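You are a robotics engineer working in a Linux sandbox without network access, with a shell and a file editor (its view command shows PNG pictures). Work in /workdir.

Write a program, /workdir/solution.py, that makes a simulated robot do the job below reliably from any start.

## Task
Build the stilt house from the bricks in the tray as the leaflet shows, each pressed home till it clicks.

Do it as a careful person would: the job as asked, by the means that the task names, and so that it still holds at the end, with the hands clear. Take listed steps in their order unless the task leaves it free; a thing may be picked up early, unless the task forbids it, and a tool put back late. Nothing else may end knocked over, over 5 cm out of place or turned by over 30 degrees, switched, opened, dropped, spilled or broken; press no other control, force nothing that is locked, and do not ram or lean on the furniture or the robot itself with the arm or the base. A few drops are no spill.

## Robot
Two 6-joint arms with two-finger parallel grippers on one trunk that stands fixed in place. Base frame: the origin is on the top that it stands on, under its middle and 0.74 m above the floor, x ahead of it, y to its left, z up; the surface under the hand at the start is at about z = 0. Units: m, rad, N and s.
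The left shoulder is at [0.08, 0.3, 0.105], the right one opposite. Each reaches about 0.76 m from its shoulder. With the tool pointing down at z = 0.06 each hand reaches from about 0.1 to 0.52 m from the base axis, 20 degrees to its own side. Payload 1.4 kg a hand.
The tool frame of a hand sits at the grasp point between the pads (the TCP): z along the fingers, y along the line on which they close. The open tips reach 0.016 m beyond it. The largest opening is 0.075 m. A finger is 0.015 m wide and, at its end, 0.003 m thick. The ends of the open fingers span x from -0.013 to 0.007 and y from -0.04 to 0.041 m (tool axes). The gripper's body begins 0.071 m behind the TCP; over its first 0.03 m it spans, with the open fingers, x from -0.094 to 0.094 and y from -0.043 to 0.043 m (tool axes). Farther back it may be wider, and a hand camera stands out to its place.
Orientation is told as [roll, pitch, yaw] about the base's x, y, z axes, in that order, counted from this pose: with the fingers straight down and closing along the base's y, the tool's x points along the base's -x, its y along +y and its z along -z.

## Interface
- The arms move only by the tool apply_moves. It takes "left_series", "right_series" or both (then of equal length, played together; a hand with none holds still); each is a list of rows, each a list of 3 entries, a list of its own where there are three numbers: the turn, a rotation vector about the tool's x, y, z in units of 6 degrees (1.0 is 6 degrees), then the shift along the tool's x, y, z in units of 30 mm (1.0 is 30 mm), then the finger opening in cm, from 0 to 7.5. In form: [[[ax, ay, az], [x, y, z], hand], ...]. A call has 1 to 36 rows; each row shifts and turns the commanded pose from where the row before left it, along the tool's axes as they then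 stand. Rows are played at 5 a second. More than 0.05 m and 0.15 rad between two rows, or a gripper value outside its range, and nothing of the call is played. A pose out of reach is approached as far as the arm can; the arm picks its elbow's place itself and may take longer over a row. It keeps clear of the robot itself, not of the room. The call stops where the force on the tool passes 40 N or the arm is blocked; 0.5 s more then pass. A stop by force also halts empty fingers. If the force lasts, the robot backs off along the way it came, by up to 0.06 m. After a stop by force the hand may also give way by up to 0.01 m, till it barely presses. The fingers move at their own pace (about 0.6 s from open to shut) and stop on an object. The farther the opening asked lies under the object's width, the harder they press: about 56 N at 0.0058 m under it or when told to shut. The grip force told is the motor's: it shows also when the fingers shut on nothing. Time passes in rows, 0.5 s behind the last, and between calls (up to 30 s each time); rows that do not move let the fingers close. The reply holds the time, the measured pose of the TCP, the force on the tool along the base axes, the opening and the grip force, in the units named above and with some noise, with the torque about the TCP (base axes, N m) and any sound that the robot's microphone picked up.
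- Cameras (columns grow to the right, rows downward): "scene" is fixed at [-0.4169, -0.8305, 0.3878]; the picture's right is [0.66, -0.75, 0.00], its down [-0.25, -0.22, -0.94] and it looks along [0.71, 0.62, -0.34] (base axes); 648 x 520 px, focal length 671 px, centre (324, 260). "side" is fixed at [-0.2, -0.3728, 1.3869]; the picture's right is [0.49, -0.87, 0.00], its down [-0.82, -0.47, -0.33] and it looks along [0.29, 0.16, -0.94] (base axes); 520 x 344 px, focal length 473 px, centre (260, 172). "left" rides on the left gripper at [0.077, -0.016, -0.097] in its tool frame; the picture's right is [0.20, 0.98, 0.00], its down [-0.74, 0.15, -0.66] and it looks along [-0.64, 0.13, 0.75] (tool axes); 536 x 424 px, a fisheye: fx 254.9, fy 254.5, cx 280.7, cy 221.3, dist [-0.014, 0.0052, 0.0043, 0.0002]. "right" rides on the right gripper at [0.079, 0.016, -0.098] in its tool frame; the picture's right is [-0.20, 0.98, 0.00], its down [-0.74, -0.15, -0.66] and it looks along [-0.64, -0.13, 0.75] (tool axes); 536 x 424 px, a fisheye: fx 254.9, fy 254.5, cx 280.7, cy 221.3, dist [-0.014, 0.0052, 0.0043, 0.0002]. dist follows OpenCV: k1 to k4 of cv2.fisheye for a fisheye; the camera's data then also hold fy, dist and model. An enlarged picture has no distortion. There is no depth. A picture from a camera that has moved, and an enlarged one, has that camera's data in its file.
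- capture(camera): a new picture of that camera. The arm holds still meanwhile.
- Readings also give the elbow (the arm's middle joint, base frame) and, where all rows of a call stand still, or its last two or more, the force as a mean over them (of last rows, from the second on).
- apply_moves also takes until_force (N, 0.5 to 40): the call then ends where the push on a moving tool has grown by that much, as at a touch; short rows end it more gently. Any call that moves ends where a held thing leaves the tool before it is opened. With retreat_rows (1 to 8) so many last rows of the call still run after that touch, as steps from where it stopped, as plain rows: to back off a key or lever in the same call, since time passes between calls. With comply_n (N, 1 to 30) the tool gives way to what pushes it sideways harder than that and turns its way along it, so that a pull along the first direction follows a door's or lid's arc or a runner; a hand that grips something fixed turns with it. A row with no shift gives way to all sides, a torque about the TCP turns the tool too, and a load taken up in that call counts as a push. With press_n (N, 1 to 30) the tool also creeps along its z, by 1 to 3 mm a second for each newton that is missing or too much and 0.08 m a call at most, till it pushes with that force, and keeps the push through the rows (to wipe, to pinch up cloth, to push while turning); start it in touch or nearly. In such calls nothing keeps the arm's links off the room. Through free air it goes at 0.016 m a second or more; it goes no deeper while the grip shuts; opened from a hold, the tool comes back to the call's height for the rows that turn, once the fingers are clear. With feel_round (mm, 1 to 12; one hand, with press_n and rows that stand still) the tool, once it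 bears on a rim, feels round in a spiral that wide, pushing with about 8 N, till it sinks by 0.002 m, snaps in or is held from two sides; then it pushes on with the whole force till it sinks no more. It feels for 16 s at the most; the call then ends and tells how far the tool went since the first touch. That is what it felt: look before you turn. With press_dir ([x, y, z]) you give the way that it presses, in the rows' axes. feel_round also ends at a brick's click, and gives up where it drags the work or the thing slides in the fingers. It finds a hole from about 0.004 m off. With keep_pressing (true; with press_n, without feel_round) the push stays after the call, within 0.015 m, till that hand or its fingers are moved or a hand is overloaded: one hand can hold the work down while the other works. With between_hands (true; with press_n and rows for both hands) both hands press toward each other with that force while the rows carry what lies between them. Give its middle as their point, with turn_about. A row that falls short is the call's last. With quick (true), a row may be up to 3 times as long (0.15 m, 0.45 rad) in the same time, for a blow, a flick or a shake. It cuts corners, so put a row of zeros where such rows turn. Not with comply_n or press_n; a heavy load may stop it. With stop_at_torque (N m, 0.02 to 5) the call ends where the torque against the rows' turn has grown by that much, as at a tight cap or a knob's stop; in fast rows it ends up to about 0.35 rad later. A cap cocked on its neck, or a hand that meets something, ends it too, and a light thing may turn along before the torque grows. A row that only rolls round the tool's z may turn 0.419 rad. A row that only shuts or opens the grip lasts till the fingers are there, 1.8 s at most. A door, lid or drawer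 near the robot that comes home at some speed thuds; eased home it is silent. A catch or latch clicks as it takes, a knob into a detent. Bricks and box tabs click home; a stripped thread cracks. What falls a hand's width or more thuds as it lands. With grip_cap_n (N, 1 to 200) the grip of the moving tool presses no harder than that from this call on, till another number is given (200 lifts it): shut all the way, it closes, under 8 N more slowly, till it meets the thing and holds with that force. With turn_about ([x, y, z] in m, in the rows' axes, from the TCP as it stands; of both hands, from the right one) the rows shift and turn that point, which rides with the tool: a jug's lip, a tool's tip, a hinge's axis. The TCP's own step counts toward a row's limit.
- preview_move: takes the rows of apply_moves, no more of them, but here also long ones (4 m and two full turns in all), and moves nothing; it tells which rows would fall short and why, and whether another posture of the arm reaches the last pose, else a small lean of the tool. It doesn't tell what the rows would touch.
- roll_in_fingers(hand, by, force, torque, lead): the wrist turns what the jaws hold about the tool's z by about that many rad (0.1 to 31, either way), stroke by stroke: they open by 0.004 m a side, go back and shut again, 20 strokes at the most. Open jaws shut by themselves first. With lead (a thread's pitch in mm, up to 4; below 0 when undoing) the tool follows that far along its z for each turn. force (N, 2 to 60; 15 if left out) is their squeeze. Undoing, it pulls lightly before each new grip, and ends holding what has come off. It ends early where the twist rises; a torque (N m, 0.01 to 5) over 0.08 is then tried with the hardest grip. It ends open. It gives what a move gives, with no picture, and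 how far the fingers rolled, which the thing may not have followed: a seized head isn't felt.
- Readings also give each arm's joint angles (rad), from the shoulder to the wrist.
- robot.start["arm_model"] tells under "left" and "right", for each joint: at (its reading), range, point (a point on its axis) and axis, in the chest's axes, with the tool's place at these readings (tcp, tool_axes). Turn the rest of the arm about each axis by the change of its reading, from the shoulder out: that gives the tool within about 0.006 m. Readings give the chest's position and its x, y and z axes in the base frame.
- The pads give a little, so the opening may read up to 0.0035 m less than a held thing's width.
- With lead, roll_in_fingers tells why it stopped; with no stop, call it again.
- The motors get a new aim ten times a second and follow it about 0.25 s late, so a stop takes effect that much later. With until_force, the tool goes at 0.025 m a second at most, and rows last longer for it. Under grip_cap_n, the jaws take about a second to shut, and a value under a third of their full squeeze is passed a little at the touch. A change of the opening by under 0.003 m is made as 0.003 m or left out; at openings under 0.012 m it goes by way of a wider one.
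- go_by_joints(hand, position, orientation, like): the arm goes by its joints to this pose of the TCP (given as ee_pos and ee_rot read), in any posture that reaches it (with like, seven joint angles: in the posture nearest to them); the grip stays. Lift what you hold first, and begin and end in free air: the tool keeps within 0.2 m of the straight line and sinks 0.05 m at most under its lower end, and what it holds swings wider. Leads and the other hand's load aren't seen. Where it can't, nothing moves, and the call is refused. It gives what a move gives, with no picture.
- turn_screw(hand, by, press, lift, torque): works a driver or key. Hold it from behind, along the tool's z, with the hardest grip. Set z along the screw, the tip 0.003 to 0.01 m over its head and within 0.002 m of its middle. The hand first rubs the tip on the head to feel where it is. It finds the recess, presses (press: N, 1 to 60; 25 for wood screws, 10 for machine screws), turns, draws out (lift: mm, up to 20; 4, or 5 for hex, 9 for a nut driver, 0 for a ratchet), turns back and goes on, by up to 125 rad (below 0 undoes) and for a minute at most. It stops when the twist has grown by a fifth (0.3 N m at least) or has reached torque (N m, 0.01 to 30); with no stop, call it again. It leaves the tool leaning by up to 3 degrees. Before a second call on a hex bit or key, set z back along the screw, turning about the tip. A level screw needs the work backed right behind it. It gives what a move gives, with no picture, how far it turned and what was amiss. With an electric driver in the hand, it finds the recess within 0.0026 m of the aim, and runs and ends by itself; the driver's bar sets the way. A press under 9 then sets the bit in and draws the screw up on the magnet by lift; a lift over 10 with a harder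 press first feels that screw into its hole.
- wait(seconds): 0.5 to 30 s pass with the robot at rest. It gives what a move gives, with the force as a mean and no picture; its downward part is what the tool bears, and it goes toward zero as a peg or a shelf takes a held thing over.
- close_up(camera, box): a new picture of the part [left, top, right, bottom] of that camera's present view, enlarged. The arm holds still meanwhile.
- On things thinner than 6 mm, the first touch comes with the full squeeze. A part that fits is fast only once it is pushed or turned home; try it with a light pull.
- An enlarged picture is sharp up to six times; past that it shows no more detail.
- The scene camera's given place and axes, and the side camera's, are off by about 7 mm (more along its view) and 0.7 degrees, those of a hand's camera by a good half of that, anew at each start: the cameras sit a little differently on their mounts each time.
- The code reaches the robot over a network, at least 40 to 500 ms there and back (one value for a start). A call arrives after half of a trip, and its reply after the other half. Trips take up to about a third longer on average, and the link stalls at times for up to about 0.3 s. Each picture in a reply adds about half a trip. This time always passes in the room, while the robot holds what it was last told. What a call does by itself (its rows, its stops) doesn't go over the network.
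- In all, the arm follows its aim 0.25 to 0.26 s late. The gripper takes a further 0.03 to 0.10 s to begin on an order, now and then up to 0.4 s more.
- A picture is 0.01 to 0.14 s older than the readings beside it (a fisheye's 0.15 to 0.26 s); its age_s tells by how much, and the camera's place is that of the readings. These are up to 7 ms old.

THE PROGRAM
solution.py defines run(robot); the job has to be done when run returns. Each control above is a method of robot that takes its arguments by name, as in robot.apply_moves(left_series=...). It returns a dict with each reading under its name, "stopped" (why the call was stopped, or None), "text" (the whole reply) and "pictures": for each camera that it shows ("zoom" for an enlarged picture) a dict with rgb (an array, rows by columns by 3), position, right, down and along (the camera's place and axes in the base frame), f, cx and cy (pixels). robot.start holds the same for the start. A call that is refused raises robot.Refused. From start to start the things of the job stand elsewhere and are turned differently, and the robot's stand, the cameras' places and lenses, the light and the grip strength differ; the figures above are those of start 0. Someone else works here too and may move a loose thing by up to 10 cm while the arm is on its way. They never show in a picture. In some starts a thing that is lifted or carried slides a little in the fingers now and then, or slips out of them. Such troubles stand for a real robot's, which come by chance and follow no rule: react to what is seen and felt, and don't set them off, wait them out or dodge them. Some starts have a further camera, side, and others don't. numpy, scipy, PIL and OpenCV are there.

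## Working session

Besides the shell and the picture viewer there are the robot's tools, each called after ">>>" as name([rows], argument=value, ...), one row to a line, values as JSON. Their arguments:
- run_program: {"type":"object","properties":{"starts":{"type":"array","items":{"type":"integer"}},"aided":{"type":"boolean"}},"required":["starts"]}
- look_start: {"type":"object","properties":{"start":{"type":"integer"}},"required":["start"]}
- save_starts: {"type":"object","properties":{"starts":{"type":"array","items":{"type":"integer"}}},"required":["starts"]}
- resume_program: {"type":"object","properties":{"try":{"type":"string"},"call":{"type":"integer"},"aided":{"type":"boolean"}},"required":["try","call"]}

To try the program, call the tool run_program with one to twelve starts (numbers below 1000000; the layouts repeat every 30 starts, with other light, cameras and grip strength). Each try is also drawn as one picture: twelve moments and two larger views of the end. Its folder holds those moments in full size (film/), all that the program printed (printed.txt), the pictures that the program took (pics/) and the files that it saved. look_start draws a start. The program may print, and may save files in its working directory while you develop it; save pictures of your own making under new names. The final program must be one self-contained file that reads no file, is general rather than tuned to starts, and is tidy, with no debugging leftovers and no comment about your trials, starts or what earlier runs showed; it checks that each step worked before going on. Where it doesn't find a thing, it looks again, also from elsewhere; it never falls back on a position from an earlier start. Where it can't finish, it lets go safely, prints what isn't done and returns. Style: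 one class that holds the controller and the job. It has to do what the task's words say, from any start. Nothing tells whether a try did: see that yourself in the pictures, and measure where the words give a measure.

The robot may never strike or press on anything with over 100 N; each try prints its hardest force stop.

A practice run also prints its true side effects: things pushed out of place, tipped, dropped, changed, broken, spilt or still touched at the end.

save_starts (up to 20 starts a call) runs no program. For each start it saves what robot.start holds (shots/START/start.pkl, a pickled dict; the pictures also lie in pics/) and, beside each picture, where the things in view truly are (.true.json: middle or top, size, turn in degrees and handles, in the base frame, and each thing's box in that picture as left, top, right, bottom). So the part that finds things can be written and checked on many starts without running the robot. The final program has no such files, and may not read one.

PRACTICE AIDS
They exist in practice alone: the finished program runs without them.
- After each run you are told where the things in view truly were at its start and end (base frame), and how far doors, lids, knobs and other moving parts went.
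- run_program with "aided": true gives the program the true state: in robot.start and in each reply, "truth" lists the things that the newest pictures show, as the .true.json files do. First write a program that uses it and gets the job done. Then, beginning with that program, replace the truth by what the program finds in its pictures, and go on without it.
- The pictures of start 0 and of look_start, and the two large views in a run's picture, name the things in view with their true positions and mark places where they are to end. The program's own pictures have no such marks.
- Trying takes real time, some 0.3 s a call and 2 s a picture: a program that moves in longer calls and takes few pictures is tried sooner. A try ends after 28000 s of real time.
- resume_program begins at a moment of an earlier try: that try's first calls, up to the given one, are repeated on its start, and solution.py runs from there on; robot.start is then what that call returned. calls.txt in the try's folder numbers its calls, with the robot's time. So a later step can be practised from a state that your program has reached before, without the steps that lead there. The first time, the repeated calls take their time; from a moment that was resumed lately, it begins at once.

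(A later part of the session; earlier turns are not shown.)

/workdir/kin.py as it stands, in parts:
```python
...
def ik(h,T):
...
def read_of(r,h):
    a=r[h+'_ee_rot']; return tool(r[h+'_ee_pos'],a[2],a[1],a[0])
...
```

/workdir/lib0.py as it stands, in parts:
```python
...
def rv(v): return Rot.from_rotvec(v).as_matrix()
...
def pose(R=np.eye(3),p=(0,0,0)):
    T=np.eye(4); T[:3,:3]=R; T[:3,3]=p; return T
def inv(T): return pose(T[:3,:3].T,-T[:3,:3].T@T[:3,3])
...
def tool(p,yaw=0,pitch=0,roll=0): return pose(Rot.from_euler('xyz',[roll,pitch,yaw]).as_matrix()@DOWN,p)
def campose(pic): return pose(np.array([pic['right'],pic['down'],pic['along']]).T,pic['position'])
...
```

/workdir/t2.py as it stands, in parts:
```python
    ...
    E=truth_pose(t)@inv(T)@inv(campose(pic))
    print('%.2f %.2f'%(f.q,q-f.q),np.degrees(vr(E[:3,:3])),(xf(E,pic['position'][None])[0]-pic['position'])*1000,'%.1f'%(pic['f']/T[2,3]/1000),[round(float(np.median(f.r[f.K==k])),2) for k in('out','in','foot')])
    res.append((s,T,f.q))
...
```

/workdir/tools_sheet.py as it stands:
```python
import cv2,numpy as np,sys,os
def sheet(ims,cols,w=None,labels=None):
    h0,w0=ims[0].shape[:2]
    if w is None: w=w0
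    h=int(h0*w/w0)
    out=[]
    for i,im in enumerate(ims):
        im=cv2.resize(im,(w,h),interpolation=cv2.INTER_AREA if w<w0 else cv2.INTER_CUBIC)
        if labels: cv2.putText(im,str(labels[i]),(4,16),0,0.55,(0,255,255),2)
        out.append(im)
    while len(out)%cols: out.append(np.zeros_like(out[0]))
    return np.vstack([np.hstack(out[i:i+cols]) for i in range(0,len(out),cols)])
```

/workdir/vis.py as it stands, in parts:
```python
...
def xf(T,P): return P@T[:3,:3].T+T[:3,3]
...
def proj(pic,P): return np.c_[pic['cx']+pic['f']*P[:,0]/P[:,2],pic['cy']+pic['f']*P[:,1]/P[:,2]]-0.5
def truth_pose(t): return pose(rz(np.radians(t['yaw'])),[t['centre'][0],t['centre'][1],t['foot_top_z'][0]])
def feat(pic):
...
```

View /workdir/v/a.png

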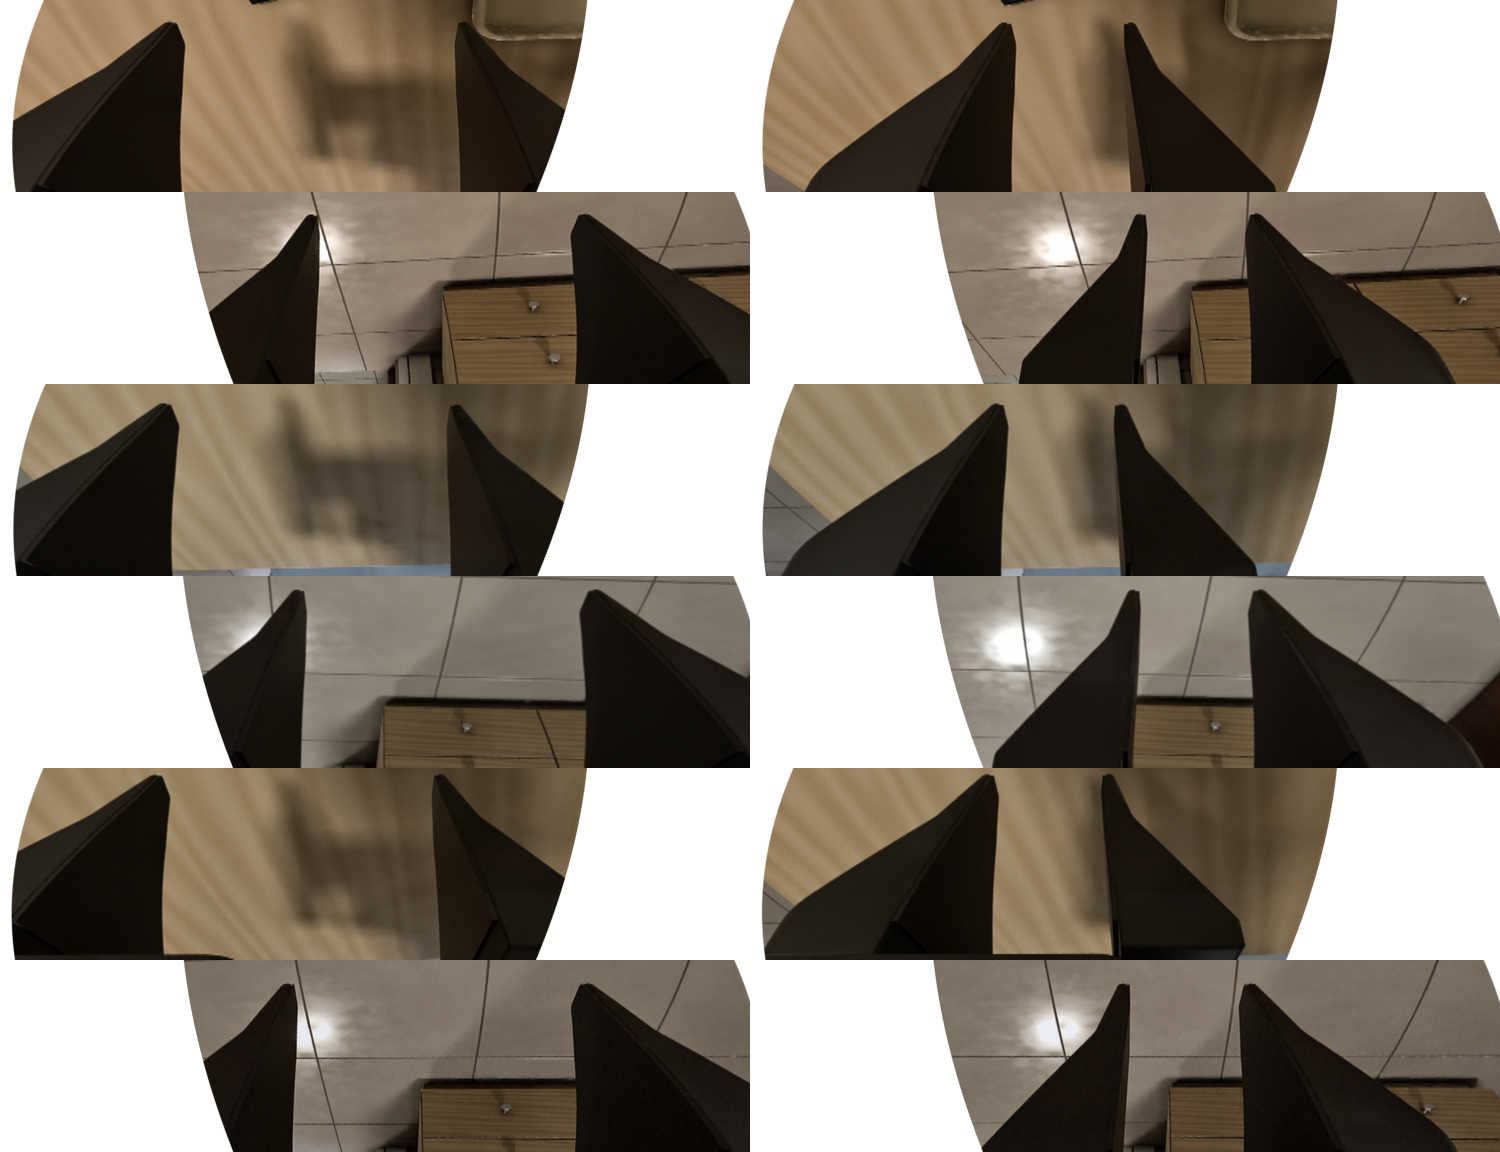

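```bash
cd /workdir; cat > t4.py <<'E'
from kin import *
from vis import proj,xf,feat
from scipy.optimize import least_squares
from tools_sheet import sheet
np.set_printoptions(precision=2,suppress=True,linewidth=200)
G=[]
for st in(0,18,10):
  d=pickle.load(open(f'runs/008_start{st}/data.pkl','rb'))
  for h in('right','left'):
    S=[s for s in d['shots'] if s['tag'][0]=='fing' and s['cam']==h][:5]
    G.append((h,S,inv(read_of(S[0]['r'],h))@campose(S[0]['pic'])))
def verts(x):
    xa,t0,xk,tk,zk,xe,te,xc,xd,yd,yc=x*1e-3
    return np.array([(xe,te,-.045),(xk,tk,zk),(xa,t0,.016),(xa,0,.016),(xc,yc,.016),(xd,yd,-.015)])
NP=[14,12,3,6,16]
def pts(x,w):
    V=verts(x); P=[];D=[];S=[]
    for s in(-1,1):
        U=(V+[0,w/2,0])*[1,s,1]
        for i,n in enumerate(NP):
            t=(np.arange(n)[:,None]+.7)/(n+.4); P.append(U[i]+t*(U[i+1]-U[i])); D.append(np.tile((U[i+1]-U[i])*s,(n,1))); S+=[(s,i)]*n
    return np.vstack(P),np.vstack(D),np.array(S)
x=np.array([5.5,3,7,5,-8,8,20,-5,-36,0,0.]); mo=np.zeros((6,6))
def cam(M,m): return inv(pose(M[:3,:3]@rv(m[:3]*1e-3),M[:3,3]+m[3:]*1e-3))
for L in(40,25,15,8,5,3,3):
    obs=[]
    for (h,S,M),m in zip(G,mo):
        for s in S:
            p=s['pic']; w=s['r'][h+'_width']; P,D,K=pts(x,w); T=cam(M,m)
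            u=proj(p,xf(T,P)); t=proj(p,xf(T,P+D*1e-3))-u; t/=np.linalg.norm(t,axis=1)[:,None]; n=np.c_[-t[:,1],t[:,0]]
            ss=np.arange(-L-1,L+2,dtype='f'); F=cv2.GaussianBlur(p['rgb'].astype('f').mean(2),(0,0),.8)
            pr=cv2.remap(F,(u[:,:1]+ss*n[:,:1]).astype('f'),(u[:,1:]+ss*n[:,1:]).astype('f'),1,borderMode=1)
            g=(pr[:,2:]-pr[:,:-2]); g2=g/(pr[:,:-2]+30); j=np.clip(g2.argmax(1),1,2*L-1); i=np.arange(len(j))
            a,b,c=g[i,j-1],g[i,j],g[i,j+1]; off=j-L+np.clip(.5*(a-c)/np.minimum(a-2*b+c,-1e-3),-1,1)
            ok=(b>6)&(u>3).all(1)&(u<532).all(1)&((K[:,1]<3)|(K[:,0]*w/2*K[:,0]>K[:,0]*M[1,3]+.004))
            obs.append((p,w,n,(u*n).sum(1)+off,ok))
    def res(v):
        r=[];k=0
        for (h,S,M),m in zip(G,v[11:].reshape(6,6)):
            for s in S:
                p,w,n,tg,ok=obs[k];k+=1
                r.append(((proj(p,xf(cam(M,m),pts(v[:11],w)[0]))*n).sum(1)-tg)[ok])
        return np.concatenate(r+[(v[11:].reshape(6,6)/[7,7,7,4,4,4]).ravel(),(v[:11]-x)*(3 if L>20 else .01)])
    o=least_squares(res,np.r_[x,mo.ravel()],loss='cauchy',f_scale=max(.5,L/6),max_nfev=12); x=o.x[:11]; mo=o.x[11:].reshape(6,6)
    print(L,np.median(np.abs(o.fun)),len(o.fun),x)
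print(mo); print(verts(x)*1000)
ims=[]
for (h,S,M),m in list(zip(G,mo))[1:4]:
  for s in S[::3]:
    im=(255*(s['pic']['rgb'][...,::-1]/255.)**.6).astype('uint8').copy()
    for u in proj(s['pic'],xf(cam(M,m),pts(x,s['r'][h+'_width'])[0])): cv2.circle(im,(int(u[0]*8),int(u[1]*8)),10,(0,255,255),-1,16,3)
    ims.append(im[100:460])
cv2.imwrite('v/a.png',sheet(ims,3))
E
python3 t4.py
```

```text
40 0.5667329497157709 2692 [  6.32   2.85   6.9    6.82  -7.94   6.75  21.88  -5.5  -35.15   1.17  -0.1 ]
25 0.21129892225697233 2738 [  6.53   2.88   6.45   7.58 -10.69   6.53  21.77  -5.81 -34.02   1.12  -0.04]
15 0.1082249643266664 2731 [  5.58   2.88   5.56   7.64 -10.95   5.81  21.68  -6.74 -33.92   0.94  -0.03]
8 0.10152416534984354 2726 [  6.09   2.87   6.04   7.67 -11.02   6.28  21.68  -6.16 -33.29   0.89  -0.04]
5 0.09886312051172297 2726 [  6.44   2.86   6.37   7.67 -11.1    6.58  21.65  -5.89 -32.95   0.88  -0.03]
3 0.09206756695770935 2722 [  6.66   2.86   6.56   7.68 -11.18   6.73  21.61  -5.86 -32.67   0.87   0.01]
3 0.09022537673968145 2724 [  6.69   2.86   6.59   7.68 -11.21   6.75  21.6   -5.89 -32.62   0.87   0.02]
[[  2.76   5.11  -0.12   1.    -2.02   3.68]
 [  1.48  -3.31   4.73   8.37  -4.69  -6.75]
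 [  9.74  -7.18 -11.21   0.49   1.85   1.94]
 [ -3.31  -1.95   1.19  -1.01  -2.82   2.83]
 [ 10.02   7.84   1.22  -1.89   3.47  -4.44]
 [  9.    -0.04   2.64   0.08   0.04   4.21]]
[[  6.75  21.6  -45.  ]
 [  6.59   7.68 -11.21]
 [  6.69   2.86  16.  ]
 [  6.69   0.    16.  ]
 [ -5.89   0.02  16.  ]
 [-32.62   0.87 -15.  ]]
```

View /workdir/v/a.png

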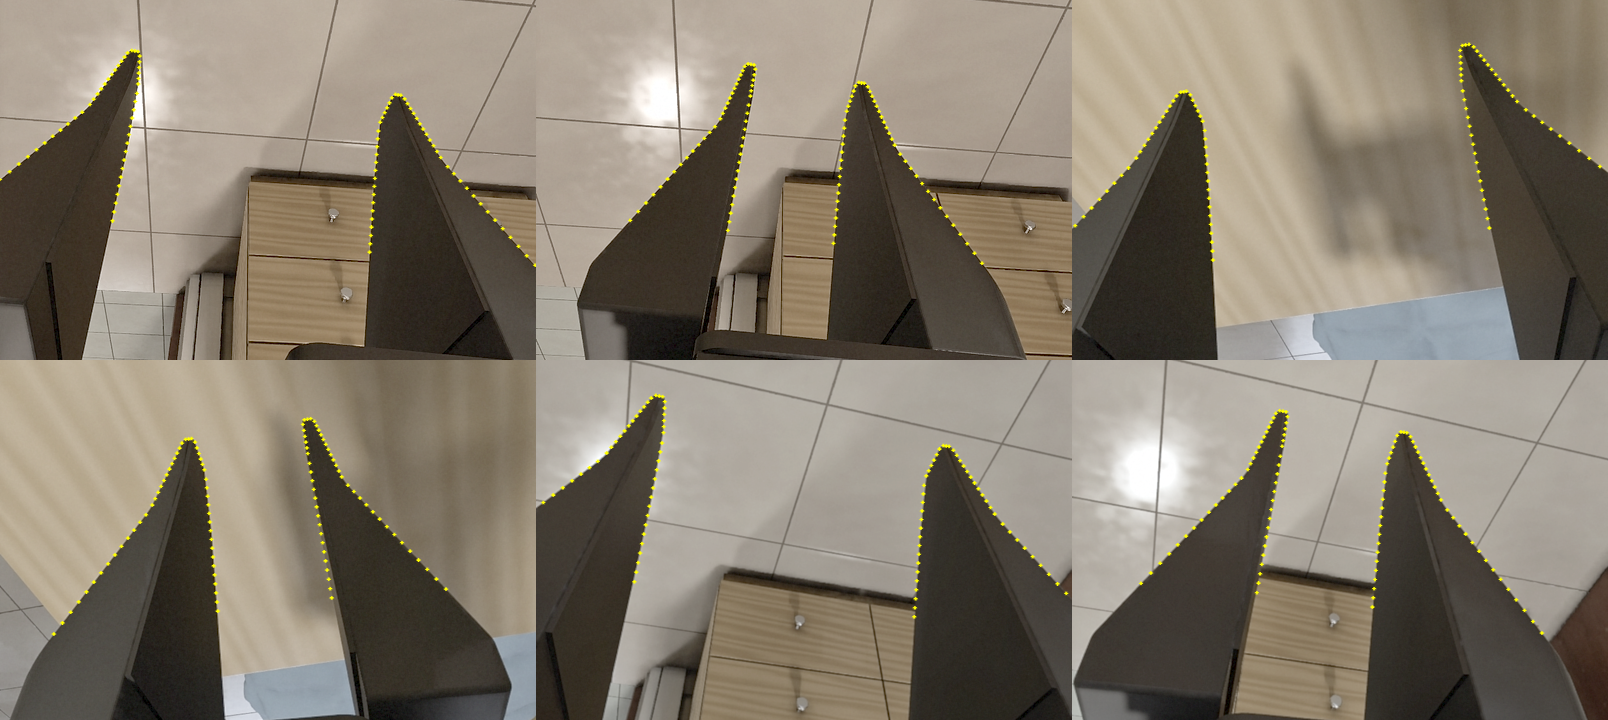

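```bash
cd /workdir
cat > geo.py <<'E'
from types import SimpleNamespace as NS

import cv2
import numpy as np
from scipy.optimize import least_squares
from scipy.spatial import ConvexHull

# ---------------------------------------------------------------- rigid motions

EYE = np.eye(4)
DOWN = np.diag([-1.0, 1.0, -1.0])


def rx(a):
    c, s = np.cos(a), np.sin(a)
    return np.array([[1, 0, 0], [0, c, -s], [0, s, c]])


def ry(a):
    c, s = np.cos(a), np.sin(a)
    return np.array([[c, 0, s], [0, 1, 0], [-s, 0, c]])


def rz(a):
    c, s = np.cos(a), np.sin(a)
    return np.array([[c, -s, 0], [s, c, 0], [0, 0, 1]])


def rotation(vector):
    return cv2.Rodrigues(np.array(vector, float))[0]


def rotvec(R):
    v = np.array([R[2, 1] - R[1, 2], R[0, 2] - R[2, 0], R[1, 0] - R[0, 1]]) / 2
    s, c = np.linalg.norm(v), (R[0, 0] + R[1, 1] + R[2, 2] - 1) / 2
    if c < -0.99:
        return cv2.Rodrigues(np.ascontiguousarray(R[:3, :3]))[0].ravel()
    return v * np.arctan2(s, c) / s if s > 1e-9 else v


def pose(R=EYE[:3, :3], p=(0, 0, 0)):
    T = np.eye(4)
    T[:3, :3], T[:3, 3] = R, p
    return T


def shift(x=0.0, y=0.0, z=0.0):
    return pose(p=(x, y, z))


def inverse(T):
    return pose(T[:3, :3].T, -T[:3, :3].T @ T[:3, 3])


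def apply(T, points):
    return np.asarray(points) @ T[:3, :3].T + T[:3, 3]


def nudge(x):
    """The pose for a small turn x[:3] and shift x[3:]."""
    return pose(rotation(x[:3]), x[3:])


def gap(A, B):
    """The turn and shift that lead from pose A to pose B, in A's axes."""
    D = inverse(A) @ B
    return np.r_[rotvec(D), D[:3, 3]]


def heading(T):
    return np.arctan2(T[1, 0], T[0, 0])


def wrap(a, period=2 * np.pi):
    return (a + period / 2) % period - period / 2


def norm(v):
    return np.linalg.norm(v, axis=-1)


# ---------------------------------------------------------------- shapes

PITCH, BRICK, PLATE, PLAY = 0.016, 0.0192, 0.0064, 0.0002
STUD_HEIGHT, STUD_RADIUS, HOLE_RADIUS = 0.0045, 0.0046, 0.0028
SLOPE_LIP = 0.0064
WINDOW_SIDE, WINDOW_SILL, WINDOW_LINTEL = 0.005, 0.006, 0.006


def planes_of(corners):
    return np.unique(ConvexHull(corners).equations.round(7), axis=0)


def line_points(a, b, step=0.0015):
    a, b = np.array(a, float), np.array(b, float)
    n = max(2, int(norm(b - a) / step))
    return a + (np.arange(n)[:, None] + 0.5) / n * (b - a), np.tile((b - a) / norm(b - a), (n, 1))


def make_shape(nx, ny, height, slope=False, window=False):
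    """A brick of nx by ny studs about the middle of its underside; a slope falls toward +x.

    edges holds points on its visible edges, each with its tangent and, where one side of the
    edge is known to be the brighter, the way to that side.
    """
    a, b = nx * PITCH / 2 - PLAY, ny * PITCH / 2 - PLAY
    top = [(a, SLOPE_LIP), (PITCH - nx * PITCH / 2, height)] if slope else [(a, height)]
    profile = [(-a, 0), (a, 0)] + top + [(-a, height)]
    outlines = [profile]
    if window:
        w, lo, hi = a - WINDOW_SIDE, WINDOW_SILL, height - WINDOW_LINTEL
        outlines.append([(-w, lo), (w, lo), (w, hi), (-w, hi)])
    lines = [((x, -b, z), (x, b, z)) for x, z in profile]
    lines += [((x0, y, z0), (x1, y, z1)) for o in outlines for y in (-b, b)
              for (x0, z0), (x1, z1) in zip(o, o[1:] + o[:1])]
    edges = [np.c_[p, t, 0 * p] for p, t in (line_points(*line) for line in lines)]
    studs = PITCH * np.array([(i - (nx - 1) / 2, j - (ny - 1) / 2)
                              for i in range(1 if slope else nx) for j in range(ny)])
    rim = height + STUD_HEIGHT
    for radius, z, n, side in ((STUD_RADIUS, rim, 14, -1), (HOLE_RADIUS, rim, 12, 1), (STUD_RADIUS, height, 10, 1)):
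        t = (np.arange(n) + 0.5) * 2 * np.pi / n
        out, along = np.c_[np.cos(t), np.sin(t), 0 * t], np.c_[-np.sin(t), np.cos(t), 0 * t]
        edges += [np.c_[out * radius + (x, y, z), along, side * out] for x, y in studs]
    corners = np.array([(x, y, z) for x, z in profile for y in (-b, b)])
    turns = 1 if slope else 4 if nx == ny else 2
    return NS(edges=np.vstack(edges), corners=corners, planes=planes_of(corners), studs=studs,
              half=np.array([a, b]), height=height, turns=turns, slope=slope, window=window)


def make_shapes():
    return {
    "green": make_shape(8, 8, PLATE),
    "brown": make_shape(2, 2, BRICK),
    "beige": make_shape(6, 3, PLATE),
    "white": make_shape(4, 1, 2 * BRICK, window=True),
    "yellow": make_shape(4, 1, 2 * BRICK, window=True),
    "red": make_shape(3, 4, BRICK, slope=True),
    "black": make_shape(4, 2, PLATE),
    "grey": make_shape(2, 2, BRICK, slope=True),
    "blue": make_shape(2, 2, BRICK),
}
SHAPES = make_shapes()

# The outline of the finger on the tool's +y side as the hand camera sees it; y counts from its pad.
FINGER_OUTLINE = 1e-3 * np.array([(6.7, 21.6, -45), (6.6, 7.7, -11.2), (6.7, 2.9, 16), (6.7, 0, 16),
                                  (-5.9, 0, 16), (-32.6, 0.9, -15)])
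# Cuts through that finger: z, its front and back along x, its thickness.
FINGER_CUTS = 1e-3 * np.array([(16, 6.7, -5.9, 2.9), (-11.2, 6.7, -29.5, 7.7), (-33, 6.7, -52, 16.6),
                               (-46, 6.7, -94, 22), (-62, 6.7, -94, 23)])
TIP = 0.016


def finger_edges(width):
    edges = []
    for side in (1, -1):
        outline = (FINGER_OUTLINE + (0, width / 2, 0)) * (1, side, 1)
        outward = [(0, side, 0), (0, side, 0), (1, 0, 1), (0, -side, 0), (0, -side, 0)]
        for a, b, out in zip(outline, outline[1:], outward):
            p, t = line_points(a, b, 0.001)
            edges.append(np.c_[p, t, np.tile(out, (len(p), 1))])
    return np.vstack(edges)


def finger_solids(width, grow=0.001):
    """Convex pieces that hold the fingers and the gripper's body, in the tool frame."""
    pieces = [[(x, y, z) for x in (0.008, -0.096) for y in (-0.045, 0.045) for z in (-0.056, -0.2)]]
    for side in (1, -1):
        for pair in zip(FINGER_CUTS, FINGER_CUTS[1:]):
            pieces.append([(x, side * (width / 2 + y), z + grow) for z, front, back, thick in pair
                           for x in (front + grow, back - grow) for y in (-grow, thick + grow)])
    return [NS(corners=np.array(c), planes=planes_of(c), studs=()) for c in pieces]


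def hidden(shape, T, points):
    """Which points a shape at T hides from an eye at the origin."""
    back = inverse(T)
    local, eye = apply(back, points), back[:3, 3]
    planes = shape.planes
    at_eye, at_point = planes[:, :3] @ eye + planes[:, 3] + 5e-5, local @ planes[:, :3].T + planes[:, 3] + 5e-5
    out = ~((at_eye >= 0) & (at_point >= 0)).any(1)
    at_point = at_point[out]
    t = at_eye / (at_eye - at_point + 1e-12)
    out[out] = (np.where((at_eye > 0) & (at_point < 0), t, 0).max(1)
                < np.where((at_eye < 0) & (at_point > 0), t, 1).min(1))
    if len(shape.studs):
        ray = local - eye
        t = (np.array([shape.height, shape.height + STUD_HEIGHT - 5e-5]) - eye[2]) / (ray[:, 2:] + 1e-12)
        lo, hi = np.clip(t.min(1), 0, 1), np.clip(t.max(1), 0, 1)
        start, run = eye[:2] + lo[:, None] * ray[:, :2], (hi - lo)[:, None] * ray[:, :2]
        i = np.flatnonzero((hi > lo) & ~out & (np.abs(start) < shape.half + 0.01).all(1))
        to_stud, run = shape.studs[None] - start[i, None], run[i, None]
        s = np.clip((to_stud * run).sum(2) / ((run ** 2).sum(2) + 1e-14), 0, 1)
        out[i] = (norm(to_stud - s[..., None] * run) < STUD_RADIUS - 5e-5).any(1)
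    return out


def moved_edges(T, edges):
    R = T[:3, :3].T
    return np.c_[apply(T, edges[:, :3]), edges[:, 3:6] @ R, edges[:, 6:] @ R]


# ---------------------------------------------------------------- pictures

def project(picture, points):
    """Pixels of points given in the camera's frame."""
    x, y, z = np.moveaxis(np.asarray(points), -1, 0)
    if "dist" in picture:
        r = np.hypot(x, y) + 1e-12
        t = np.arctan2(r, z)
        scale = t * (1 + sum(k * t ** (2 * i + 2) for i, k in enumerate(picture["dist"]))) / r
    else:
        scale = 1 / np.maximum(z, 1e-6)
    return np.stack([picture["cx"] - 0.5 + picture["f"] * x * scale,
                     picture["cy"] - 0.5 + picture.get("fy", picture["f"]) * y * scale], -1)


def sample(image, pixels):
    pixels = pixels.astype(np.float32)
    return cv2.remap(image, pixels[..., 0], pixels[..., 1], cv2.INTER_LINEAR, borderMode=cv2.BORDER_REPLICATE)


def make_patch(view, centre, radius, scale):
    """The part of a view round a point, as if seen head-on at so many pixels a metre."""
    aim = apply(inverse(view.camera), centre)
    ahead = aim / norm(aim)
    right = np.cross((0, 1, 0), ahead)
    right /= norm(right)
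    R = np.c_[right, np.cross(ahead, right), ahead]
    half, f = int(radius * scale), scale * norm(aim)
    grid = (np.arange(2 * half) + 0.5 - half) / f
    pixels = project(view.picture, np.stack(np.broadcast_arrays(grid[None], grid[:, None], 1.0), -1) @ R.T)
    source = view.picture["rgb"].astype(np.float32)
    shrink = norm(pixels[half, half + 1] - pixels[half, half])
    source = cv2.GaussianBlur(source, (0, 0), max(0.6, 0.8 * shrink))
    valid = ((pixels > 1) & (pixels < np.array(source.shape[1::-1]) - 2)).all(-1)
    rgb = sample(source, pixels)
    log = np.log(rgb + 20)
    light = np.log(rgb.mean(2) + 20)
    tones = np.dstack([light, (log[..., 0] - log[..., 1]) * 1.2, (log[..., 0] + log[..., 1]) * 0.7 - log[..., 2] * 1.4])
    valid = cv2.erode(valid.astype(np.uint8), np.ones((7, 7), np.uint8), borderValue=0)
    return NS(camera=view.camera @ pose(R), lens=dict(f=f, cx=half, cy=half), rgb=rgb, tones=tones, valid=valid,
              scale=scale, cache={})


def seen_edges(patch, edges, T, solids):
    """Those edge points of a model at T that lie in the patch and that no (shape, pose) hides."""
    back = inverse(patch.camera)
    points = apply(back @ T, edges[:, :3])
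    pixels = np.clip(project(patch.lens, points), 0, len(patch.valid) - 1).astype(int)
    keep = np.flatnonzero((patch.valid[pixels[:, 1], pixels[:, 0]] > 0) & (points[:, 2] > 0.02))
    for shape, place in solids:
        keep = keep[~hidden(shape, back @ place, points[keep])]
    return edges[keep]


def edge_pixels(patch, edges, T):
    """Pixels of edge points, their normals (toward the brighter side) and whether that side is known."""
    e = moved_edges(inverse(patch.camera) @ T, edges)
    pixels = project(patch.lens, e[:, :3])
    along = project(patch.lens, e[:, :3] + 1e-4 * e[:, 3:6]) - pixels
    normals = along[:, ::-1] * (-1, 1) / (norm(along)[:, None] + 1e-12)
    side = ((project(patch.lens, e[:, :3] + 1e-4 * e[:, 6:]) - pixels) * normals).sum(1)
    return pixels, normals * np.where(side < 0, -1, 1)[:, None], edges[:, 6:].any(1)


def saturate(contrast):
    return contrast / (contrast + 0.12)


def find_edges(patch, pixels, normals, signed, reach):
    """Offset and strength of the likeliest edge along each normal."""
    steps = np.arange(-reach - 2, reach + 3)
    line = pixels[:, None] + steps[:, None] * normals[:, None]
    across = normals[:, None, ::-1] * (1, -1)
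    profile = sum(sample(patch.tones, line + k * across) for k in (-1.5, 0, 1.5)) / 3
    slope = profile[:, 2:] - profile[:, :-2]
    strength = np.where(signed[:, None], np.maximum(slope[..., 0], -0.25 * slope[..., 0]), norm(slope))
    inner = strength[:, 1:-1]
    score = ((inner >= strength[:, :-2]) & (inner > strength[:, 2:])) * saturate(inner)
    score = score * np.exp(-0.5 * (steps[2:-2] / (0.6 * reach)) ** 2)
    i, j = np.arange(len(pixels)), score.argmax(1)
    a, b, c = strength[i, j], strength[i, j + 1], strength[i, j + 2]
    found = score[i, j] > 0
    return (steps[j + 2] + 0.5 * (a - c) / np.minimum(a - 2 * b + c, -1e-6)) * found, b * found


def refine(sights, T, prior, spread, reaches=(5, 4, 3, 2, 2)):
    """Fit a model's pose to the edges in one or more (patch, edge points).

    spread tells how far the pose may lie from prior: three turns and three shifts, in its axes.
    """
    stiffness = 4 / np.square(spread)
    for reach in reaches:
        matches = []
        for patch, edges in sights:
            pixels, normals, signed = edge_pixels(patch, edges, T)
            offsets, strength = find_edges(patch, pixels, normals, signed, reach)
            matches.append((normals, (pixels * normals).sum(1) + offsets, saturate(strength) * (strength > 0.02)))
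        for _ in range(3):
            A, b, merits = np.zeros((6, 6)), stiffness * gap(T, prior), []
            for (patch, edges), (normals, wanted, trust) in zip(sights, matches):
                to_camera = inverse(patch.camera) @ T
                points = apply(to_camera, edges[:, :3])
                miss = wanted - (project(patch.lens, points) * normals).sum(1)
                pull = np.c_[normals, -(normals * points[:, :2]).sum(1) / points[:, 2]]
                pull = patch.lens["f"] / points[:, 2:] * pull @ to_camera[:3, :3]
                J = np.c_[np.cross(edges[:, :3], pull), pull]
                weighted = J.T * trust / (1 + (miss / (0.3 * reach)) ** 2)
                A, b = A + weighted @ J, b + weighted @ miss
                merits.append(trust * np.exp(-0.5 * (miss / 0.8) ** 2))
            T = T @ nudge(np.linalg.solve(A + np.diag(stiffness), b))
    merits = np.concatenate(merits)
    return NS(T=T, score=merits.mean(), merits=merits, information=A / 4, count=len(merits))


def responses(patch, margin):
    """Half-size maps of how well an edge fits each pixel: 16 signed directions, then 8 unsigned."""
    if margin not in patch.cache:
        small = cv2.resize(patch.tones, None, fx=0.5, fy=0.5, interpolation=cv2.INTER_AREA)
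        gx, gy = cv2.Sobel(small, -1, 1, 0) / 4, cv2.Sobel(small, -1, 0, 1) / 4
        grey, full = np.hypot(gx[..., 0], gy[..., 0]) + 1e-4, np.sqrt((gx ** 2 + gy ** 2).sum(2)) + 1e-4
        angles = np.arange(16) * np.pi / 8
        maps = [np.maximum((gx[..., 0] * np.cos(a) + gy[..., 0] * np.sin(a)) / grey, 0) ** 3 * saturate(grey)
                for a in angles]
        maps += [(norm(gx * np.cos(a) + gy * np.sin(a)) / full) ** 4 * saturate(full) for a in angles[:8]]
        valid = patch.valid[::2, ::2]
        maps = [cv2.GaussianBlur(m, (0, 0), 0.8) - 0.8 * cv2.GaussianBlur(m, (0, 0), 5) for m in maps]
        patch.cache[margin] = np.array([np.pad(m * valid, margin) for m in maps], np.float32)
    return patch.cache[margin]


def slide(patch, edges, T, reach):
    """Shift a model across the patch to where its edges fit best: the score and the pose."""
    margin = int(reach * patch.scale / 2)
    maps = responses(patch, margin)
    edges = edges[::max(1, len(edges) // 400)]
    pixels, normals, signed = edge_pixels(patch, edges, T)
    bins = np.round(np.arctan2(normals[:, 1], normals[:, 0]) * 8 / np.pi).astype(int)
    bins = np.where(signed, bins % 16, 16 + bins % 8)
    cells = np.clip(np.round(pixels / 2 - 0.25), 0, len(patch.valid) // 2 - 1).astype(int)
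    total = np.zeros((2 * margin + 1,) * 2, np.float32)
    for k, (x, y) in zip(bins, cells):
        total += maps[k, y:y + 2 * margin + 1, x:x + 2 * margin + 1]
    row, column = np.unravel_index(total.argmax(), total.shape)
    depth = apply(inverse(patch.camera) @ T, edges[:, :3].mean(0))[2]
    step = patch.camera[:3, :2] @ (np.array([column, row]) - margin) * 2 * depth / patch.lens["f"]
    return total.max() / len(edges), shift(*step) @ T
E
cat > dbg.py <<'E'
from geo import *
import pickle
from tools_sheet import sheet
def campose(p): return pose(np.array([p['right'],p['down'],p['along']]).T,p['position'])
def truth_pose(t): return pose(rz(np.radians(t['yaw'])),[t['centre'][0],t['centre'][1],t['foot_top_z'][0]])
def show(patch,z=2,gam=.6): return cv2.resize((255*(patch.rgb[...,::-1]/255.)**gam).astype('uint8'),None,fx=z,fy=z,interpolation=cv2.INTER_CUBIC)
def dots(im,patch,edges,T,col=(0,255,255),merits=None):
    z=im.shape[0]/len(patch.valid)
    for i,u in enumerate((edge_pixels(patch,edges,T)[0]+.5)*z-.5):
        c=col if merits is None or merits[i]>.15 else (255,0,255)
        cv2.circle(im,(int(round(u[0]*8)),int(round(u[1]*8))),7,c,-1,cv2.LINE_AA,3)
    return im
E
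cat > t5.py <<'E'
from dbg import *; import time
from kin import read_of,q_of,fk,ik
np.set_printoptions(precision=2,suppress=True,linewidth=200)
res={}
for st in(0,18,10):
  d=pickle.load(open(f'runs/008_start{st}/data.pkl','rb')); P0=truth_pose([t for t in d['start']['truth'] if 'green' in t['name']][0])
  for h in('right','left'):
    S=[s for s in d['shots'] if s['tag'][0]=='fing' and s['cam']==h]
    M=inverse(read_of(S[0]['r'],h))@campose(S[0]['pic']); t0=time.time()
    pa=[(make_patch(NS(picture=s['pic'],camera=M),(0,0,0),.06,3000),s['r'][h+'_width']) for s in(S[0],S[2])]
    si=[(p,seen_edges(p,finger_edges(w),EYE,[])) for p,w in pa]
    ray=M[:3,3]/norm(M[:3,3])
    sc,T=max((slide(si[0][0],si[0][1],shift(*ray*k),.014) for k in np.arange(-.012,.0121,.002)),key=lambda a:a[0])
    f=refine(si,T,EYE,[.007]*3+[.005]*3); M2=inverse(f.T)@M
    print(st,h,'%.2f %.2f'%(sc,f.score),(M2[:3,3]-M[:3,3])*1000,rotvec(M[:3,:3].T@M2[:3,:3])*1000,'%.1fs'%(time.time()-t0))
    R=[];E=EYE
    for s in d['shots']:
        if s['tag'][0]!='plate' or s['cam']!=h: continue
        t0=time.time(); tool=campose(s['pic'])@inverse(M); v=NS(picture=s['pic'],camera=E@tool@M2); G=SHAPES['green']
        occ=[(a,E@tool) for a in finger_solids(.075)]
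        p=make_patch(v,P0[:3,3],.11,1500); e=seen_edges(p,G.edges,P0,occ+[(G,P0)]); ray=(v.camera[:3,3]-P0[:3,3])
        e=e[(~e[:,6:].any(1))|(np.arange(len(e))%3==0)]
        c=sorted((slide(p,e,shift(*ray*k)@P0@pose(rz(y)),.025 if not R else .012) for k in(-.06,-.03,0,.03,.06) for y in np.radians([-4,-2,0,2,4])),key=lambda a:-a[0])
        fs=[]
        for sc,T in c[:4]:
            T=refine([(p,e)],T,P0,[.05]*3+[.03]*3).T; fs.append(refine([(p,e)],T,P0,[.05]*3+[.03]*3))
        T=max(fs,key=lambda f:f.score).T
        p=make_patch(v,T[:3,3],.1,3000); e=seen_edges(p,G.edges,T,occ+[(G,T)])
        f=refine([(p,e)],T,P0,[.05]*3+[.03]*3); Ei=P0@inverse(f.T)@E
        if f.score>.3: E=Ei
        R.append(dict(q=ik(h,tool),tool=Ei@tool,X=inverse(v.camera)@f.T,score=f.score,A=f.information,F=s['r'][h+'_ft_force'],Tq=s['r'][h+'_torque'],body=f.merits[~e[:,6:].any(1)].mean()))
    print('   ',np.array([r['score'] for r in R])); print('   ',np.array([r['body'] for r in R]),'%.1fs'%(time.time()-t0))
    res[st,h]=(R,M2,P0)
pickle.dump(res,open('v/cal.pkl','wb'))
E
python3 t5.py
```

```text
0 right 0.54 0.76 [ 0.76 -1.84  3.73] [6.14 3.51 0.44] 0.1s
    [0.67 0.63 0.62 0.66 0.64 0.64 0.68 0.66 0.62 0.67 0.62 0.65 0.6  0.62 0.66 0.59 0.57 0.65 0.62 0.59 0.61 0.61 0.67 0.6  0.59 0.67]
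    [0.82 0.53 0.5  0.69 0.5  0.67 0.83 0.71 0.62 0.71 0.56 0.67 0.51 0.52 0.57 0.62 0.52 0.58 0.55 0.61 0.5  0.6  0.76 0.57 0.57 0.76] 0.2s
0 left 0.50 0.79 [ 7.99 -5.14 -6.59] [5.05 0.33 3.91] 0.1s
    [0.63 0.63 0.61 0.62 0.62 0.65 0.64 0.62 0.61 0.63 0.62 0.62]
    [0.63 0.56 0.59 0.72 0.53 0.59 0.64 0.64 0.54 0.61 0.54 0.6 ] 0.2s
18 right 0.49 0.75 [0.5  1.66 2.49] [  9.55  -5.55 -10.05] 0.1s
    [0.63 0.6  0.59 0.61 0.59 0.61 0.65 0.6  0.62 0.6  0.61 0.55 0.58 0.61 0.57 0.53 0.61 0.59 0.55 0.58 0.55 0.62 0.58 0.54 0.62 0.6 ]
    [0.75 0.52 0.48 0.58 0.49 0.65 0.78 0.63 0.61 0.61 0.52 0.58 0.6  0.55 0.58 0.52 0.49 0.5  0.54 0.52 0.4  0.6  0.63 0.49 0.61 0.51] 0.2s
18 left 0.51 0.77 [-1.58 -2.98  3.13] [2.33 0.45 1.72] 0.1s
    [0.17 0.08 0.18 0.28 0.43 0.46 0.56 0.56 0.54 0.5  0.53 0.59]
    [0.49 0.08 0.17 0.43 0.13 0.19 0.48 0.47 0.52 0.38 0.56 0.62] 0.2s
10 right 0.53 0.75 [-2.09  3.72 -3.89] [10.71  5.76  1.84] 0.1s
    [0.65 0.61 0.61 0.63 0.62 0.62 0.65 0.57 0.52 0.62 0.57 0.59 0.6  0.59 0.54 0.63 0.55 0.6  0.61 0.59 0.53 0.6  0.58 0.57 0.64 0.6 ]
    [0.79 0.5  0.63 0.61 0.62 0.64 0.81 0.53 0.32 0.54 0.46 0.55 0.51 0.68 0.5  0.58 0.56 0.47 0.7  0.53 0.45 0.45 0.55 0.56 0.66 0.7 ] 0.2s
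10 left 0.54 0.79 [ 0.01 -0.13  4.63] [9.49 1.41 2.32] 0.1s
    [0.62 0.63 0.61 0.64 0.65 0.66 0.63 0.63 0.65 0.61 0.66 0.64]
    [0.48 0.6  0.52 0.58 0.66 0.68 0.59 0.56 0.64 0.64 0.55 0.64] 0.2s
```

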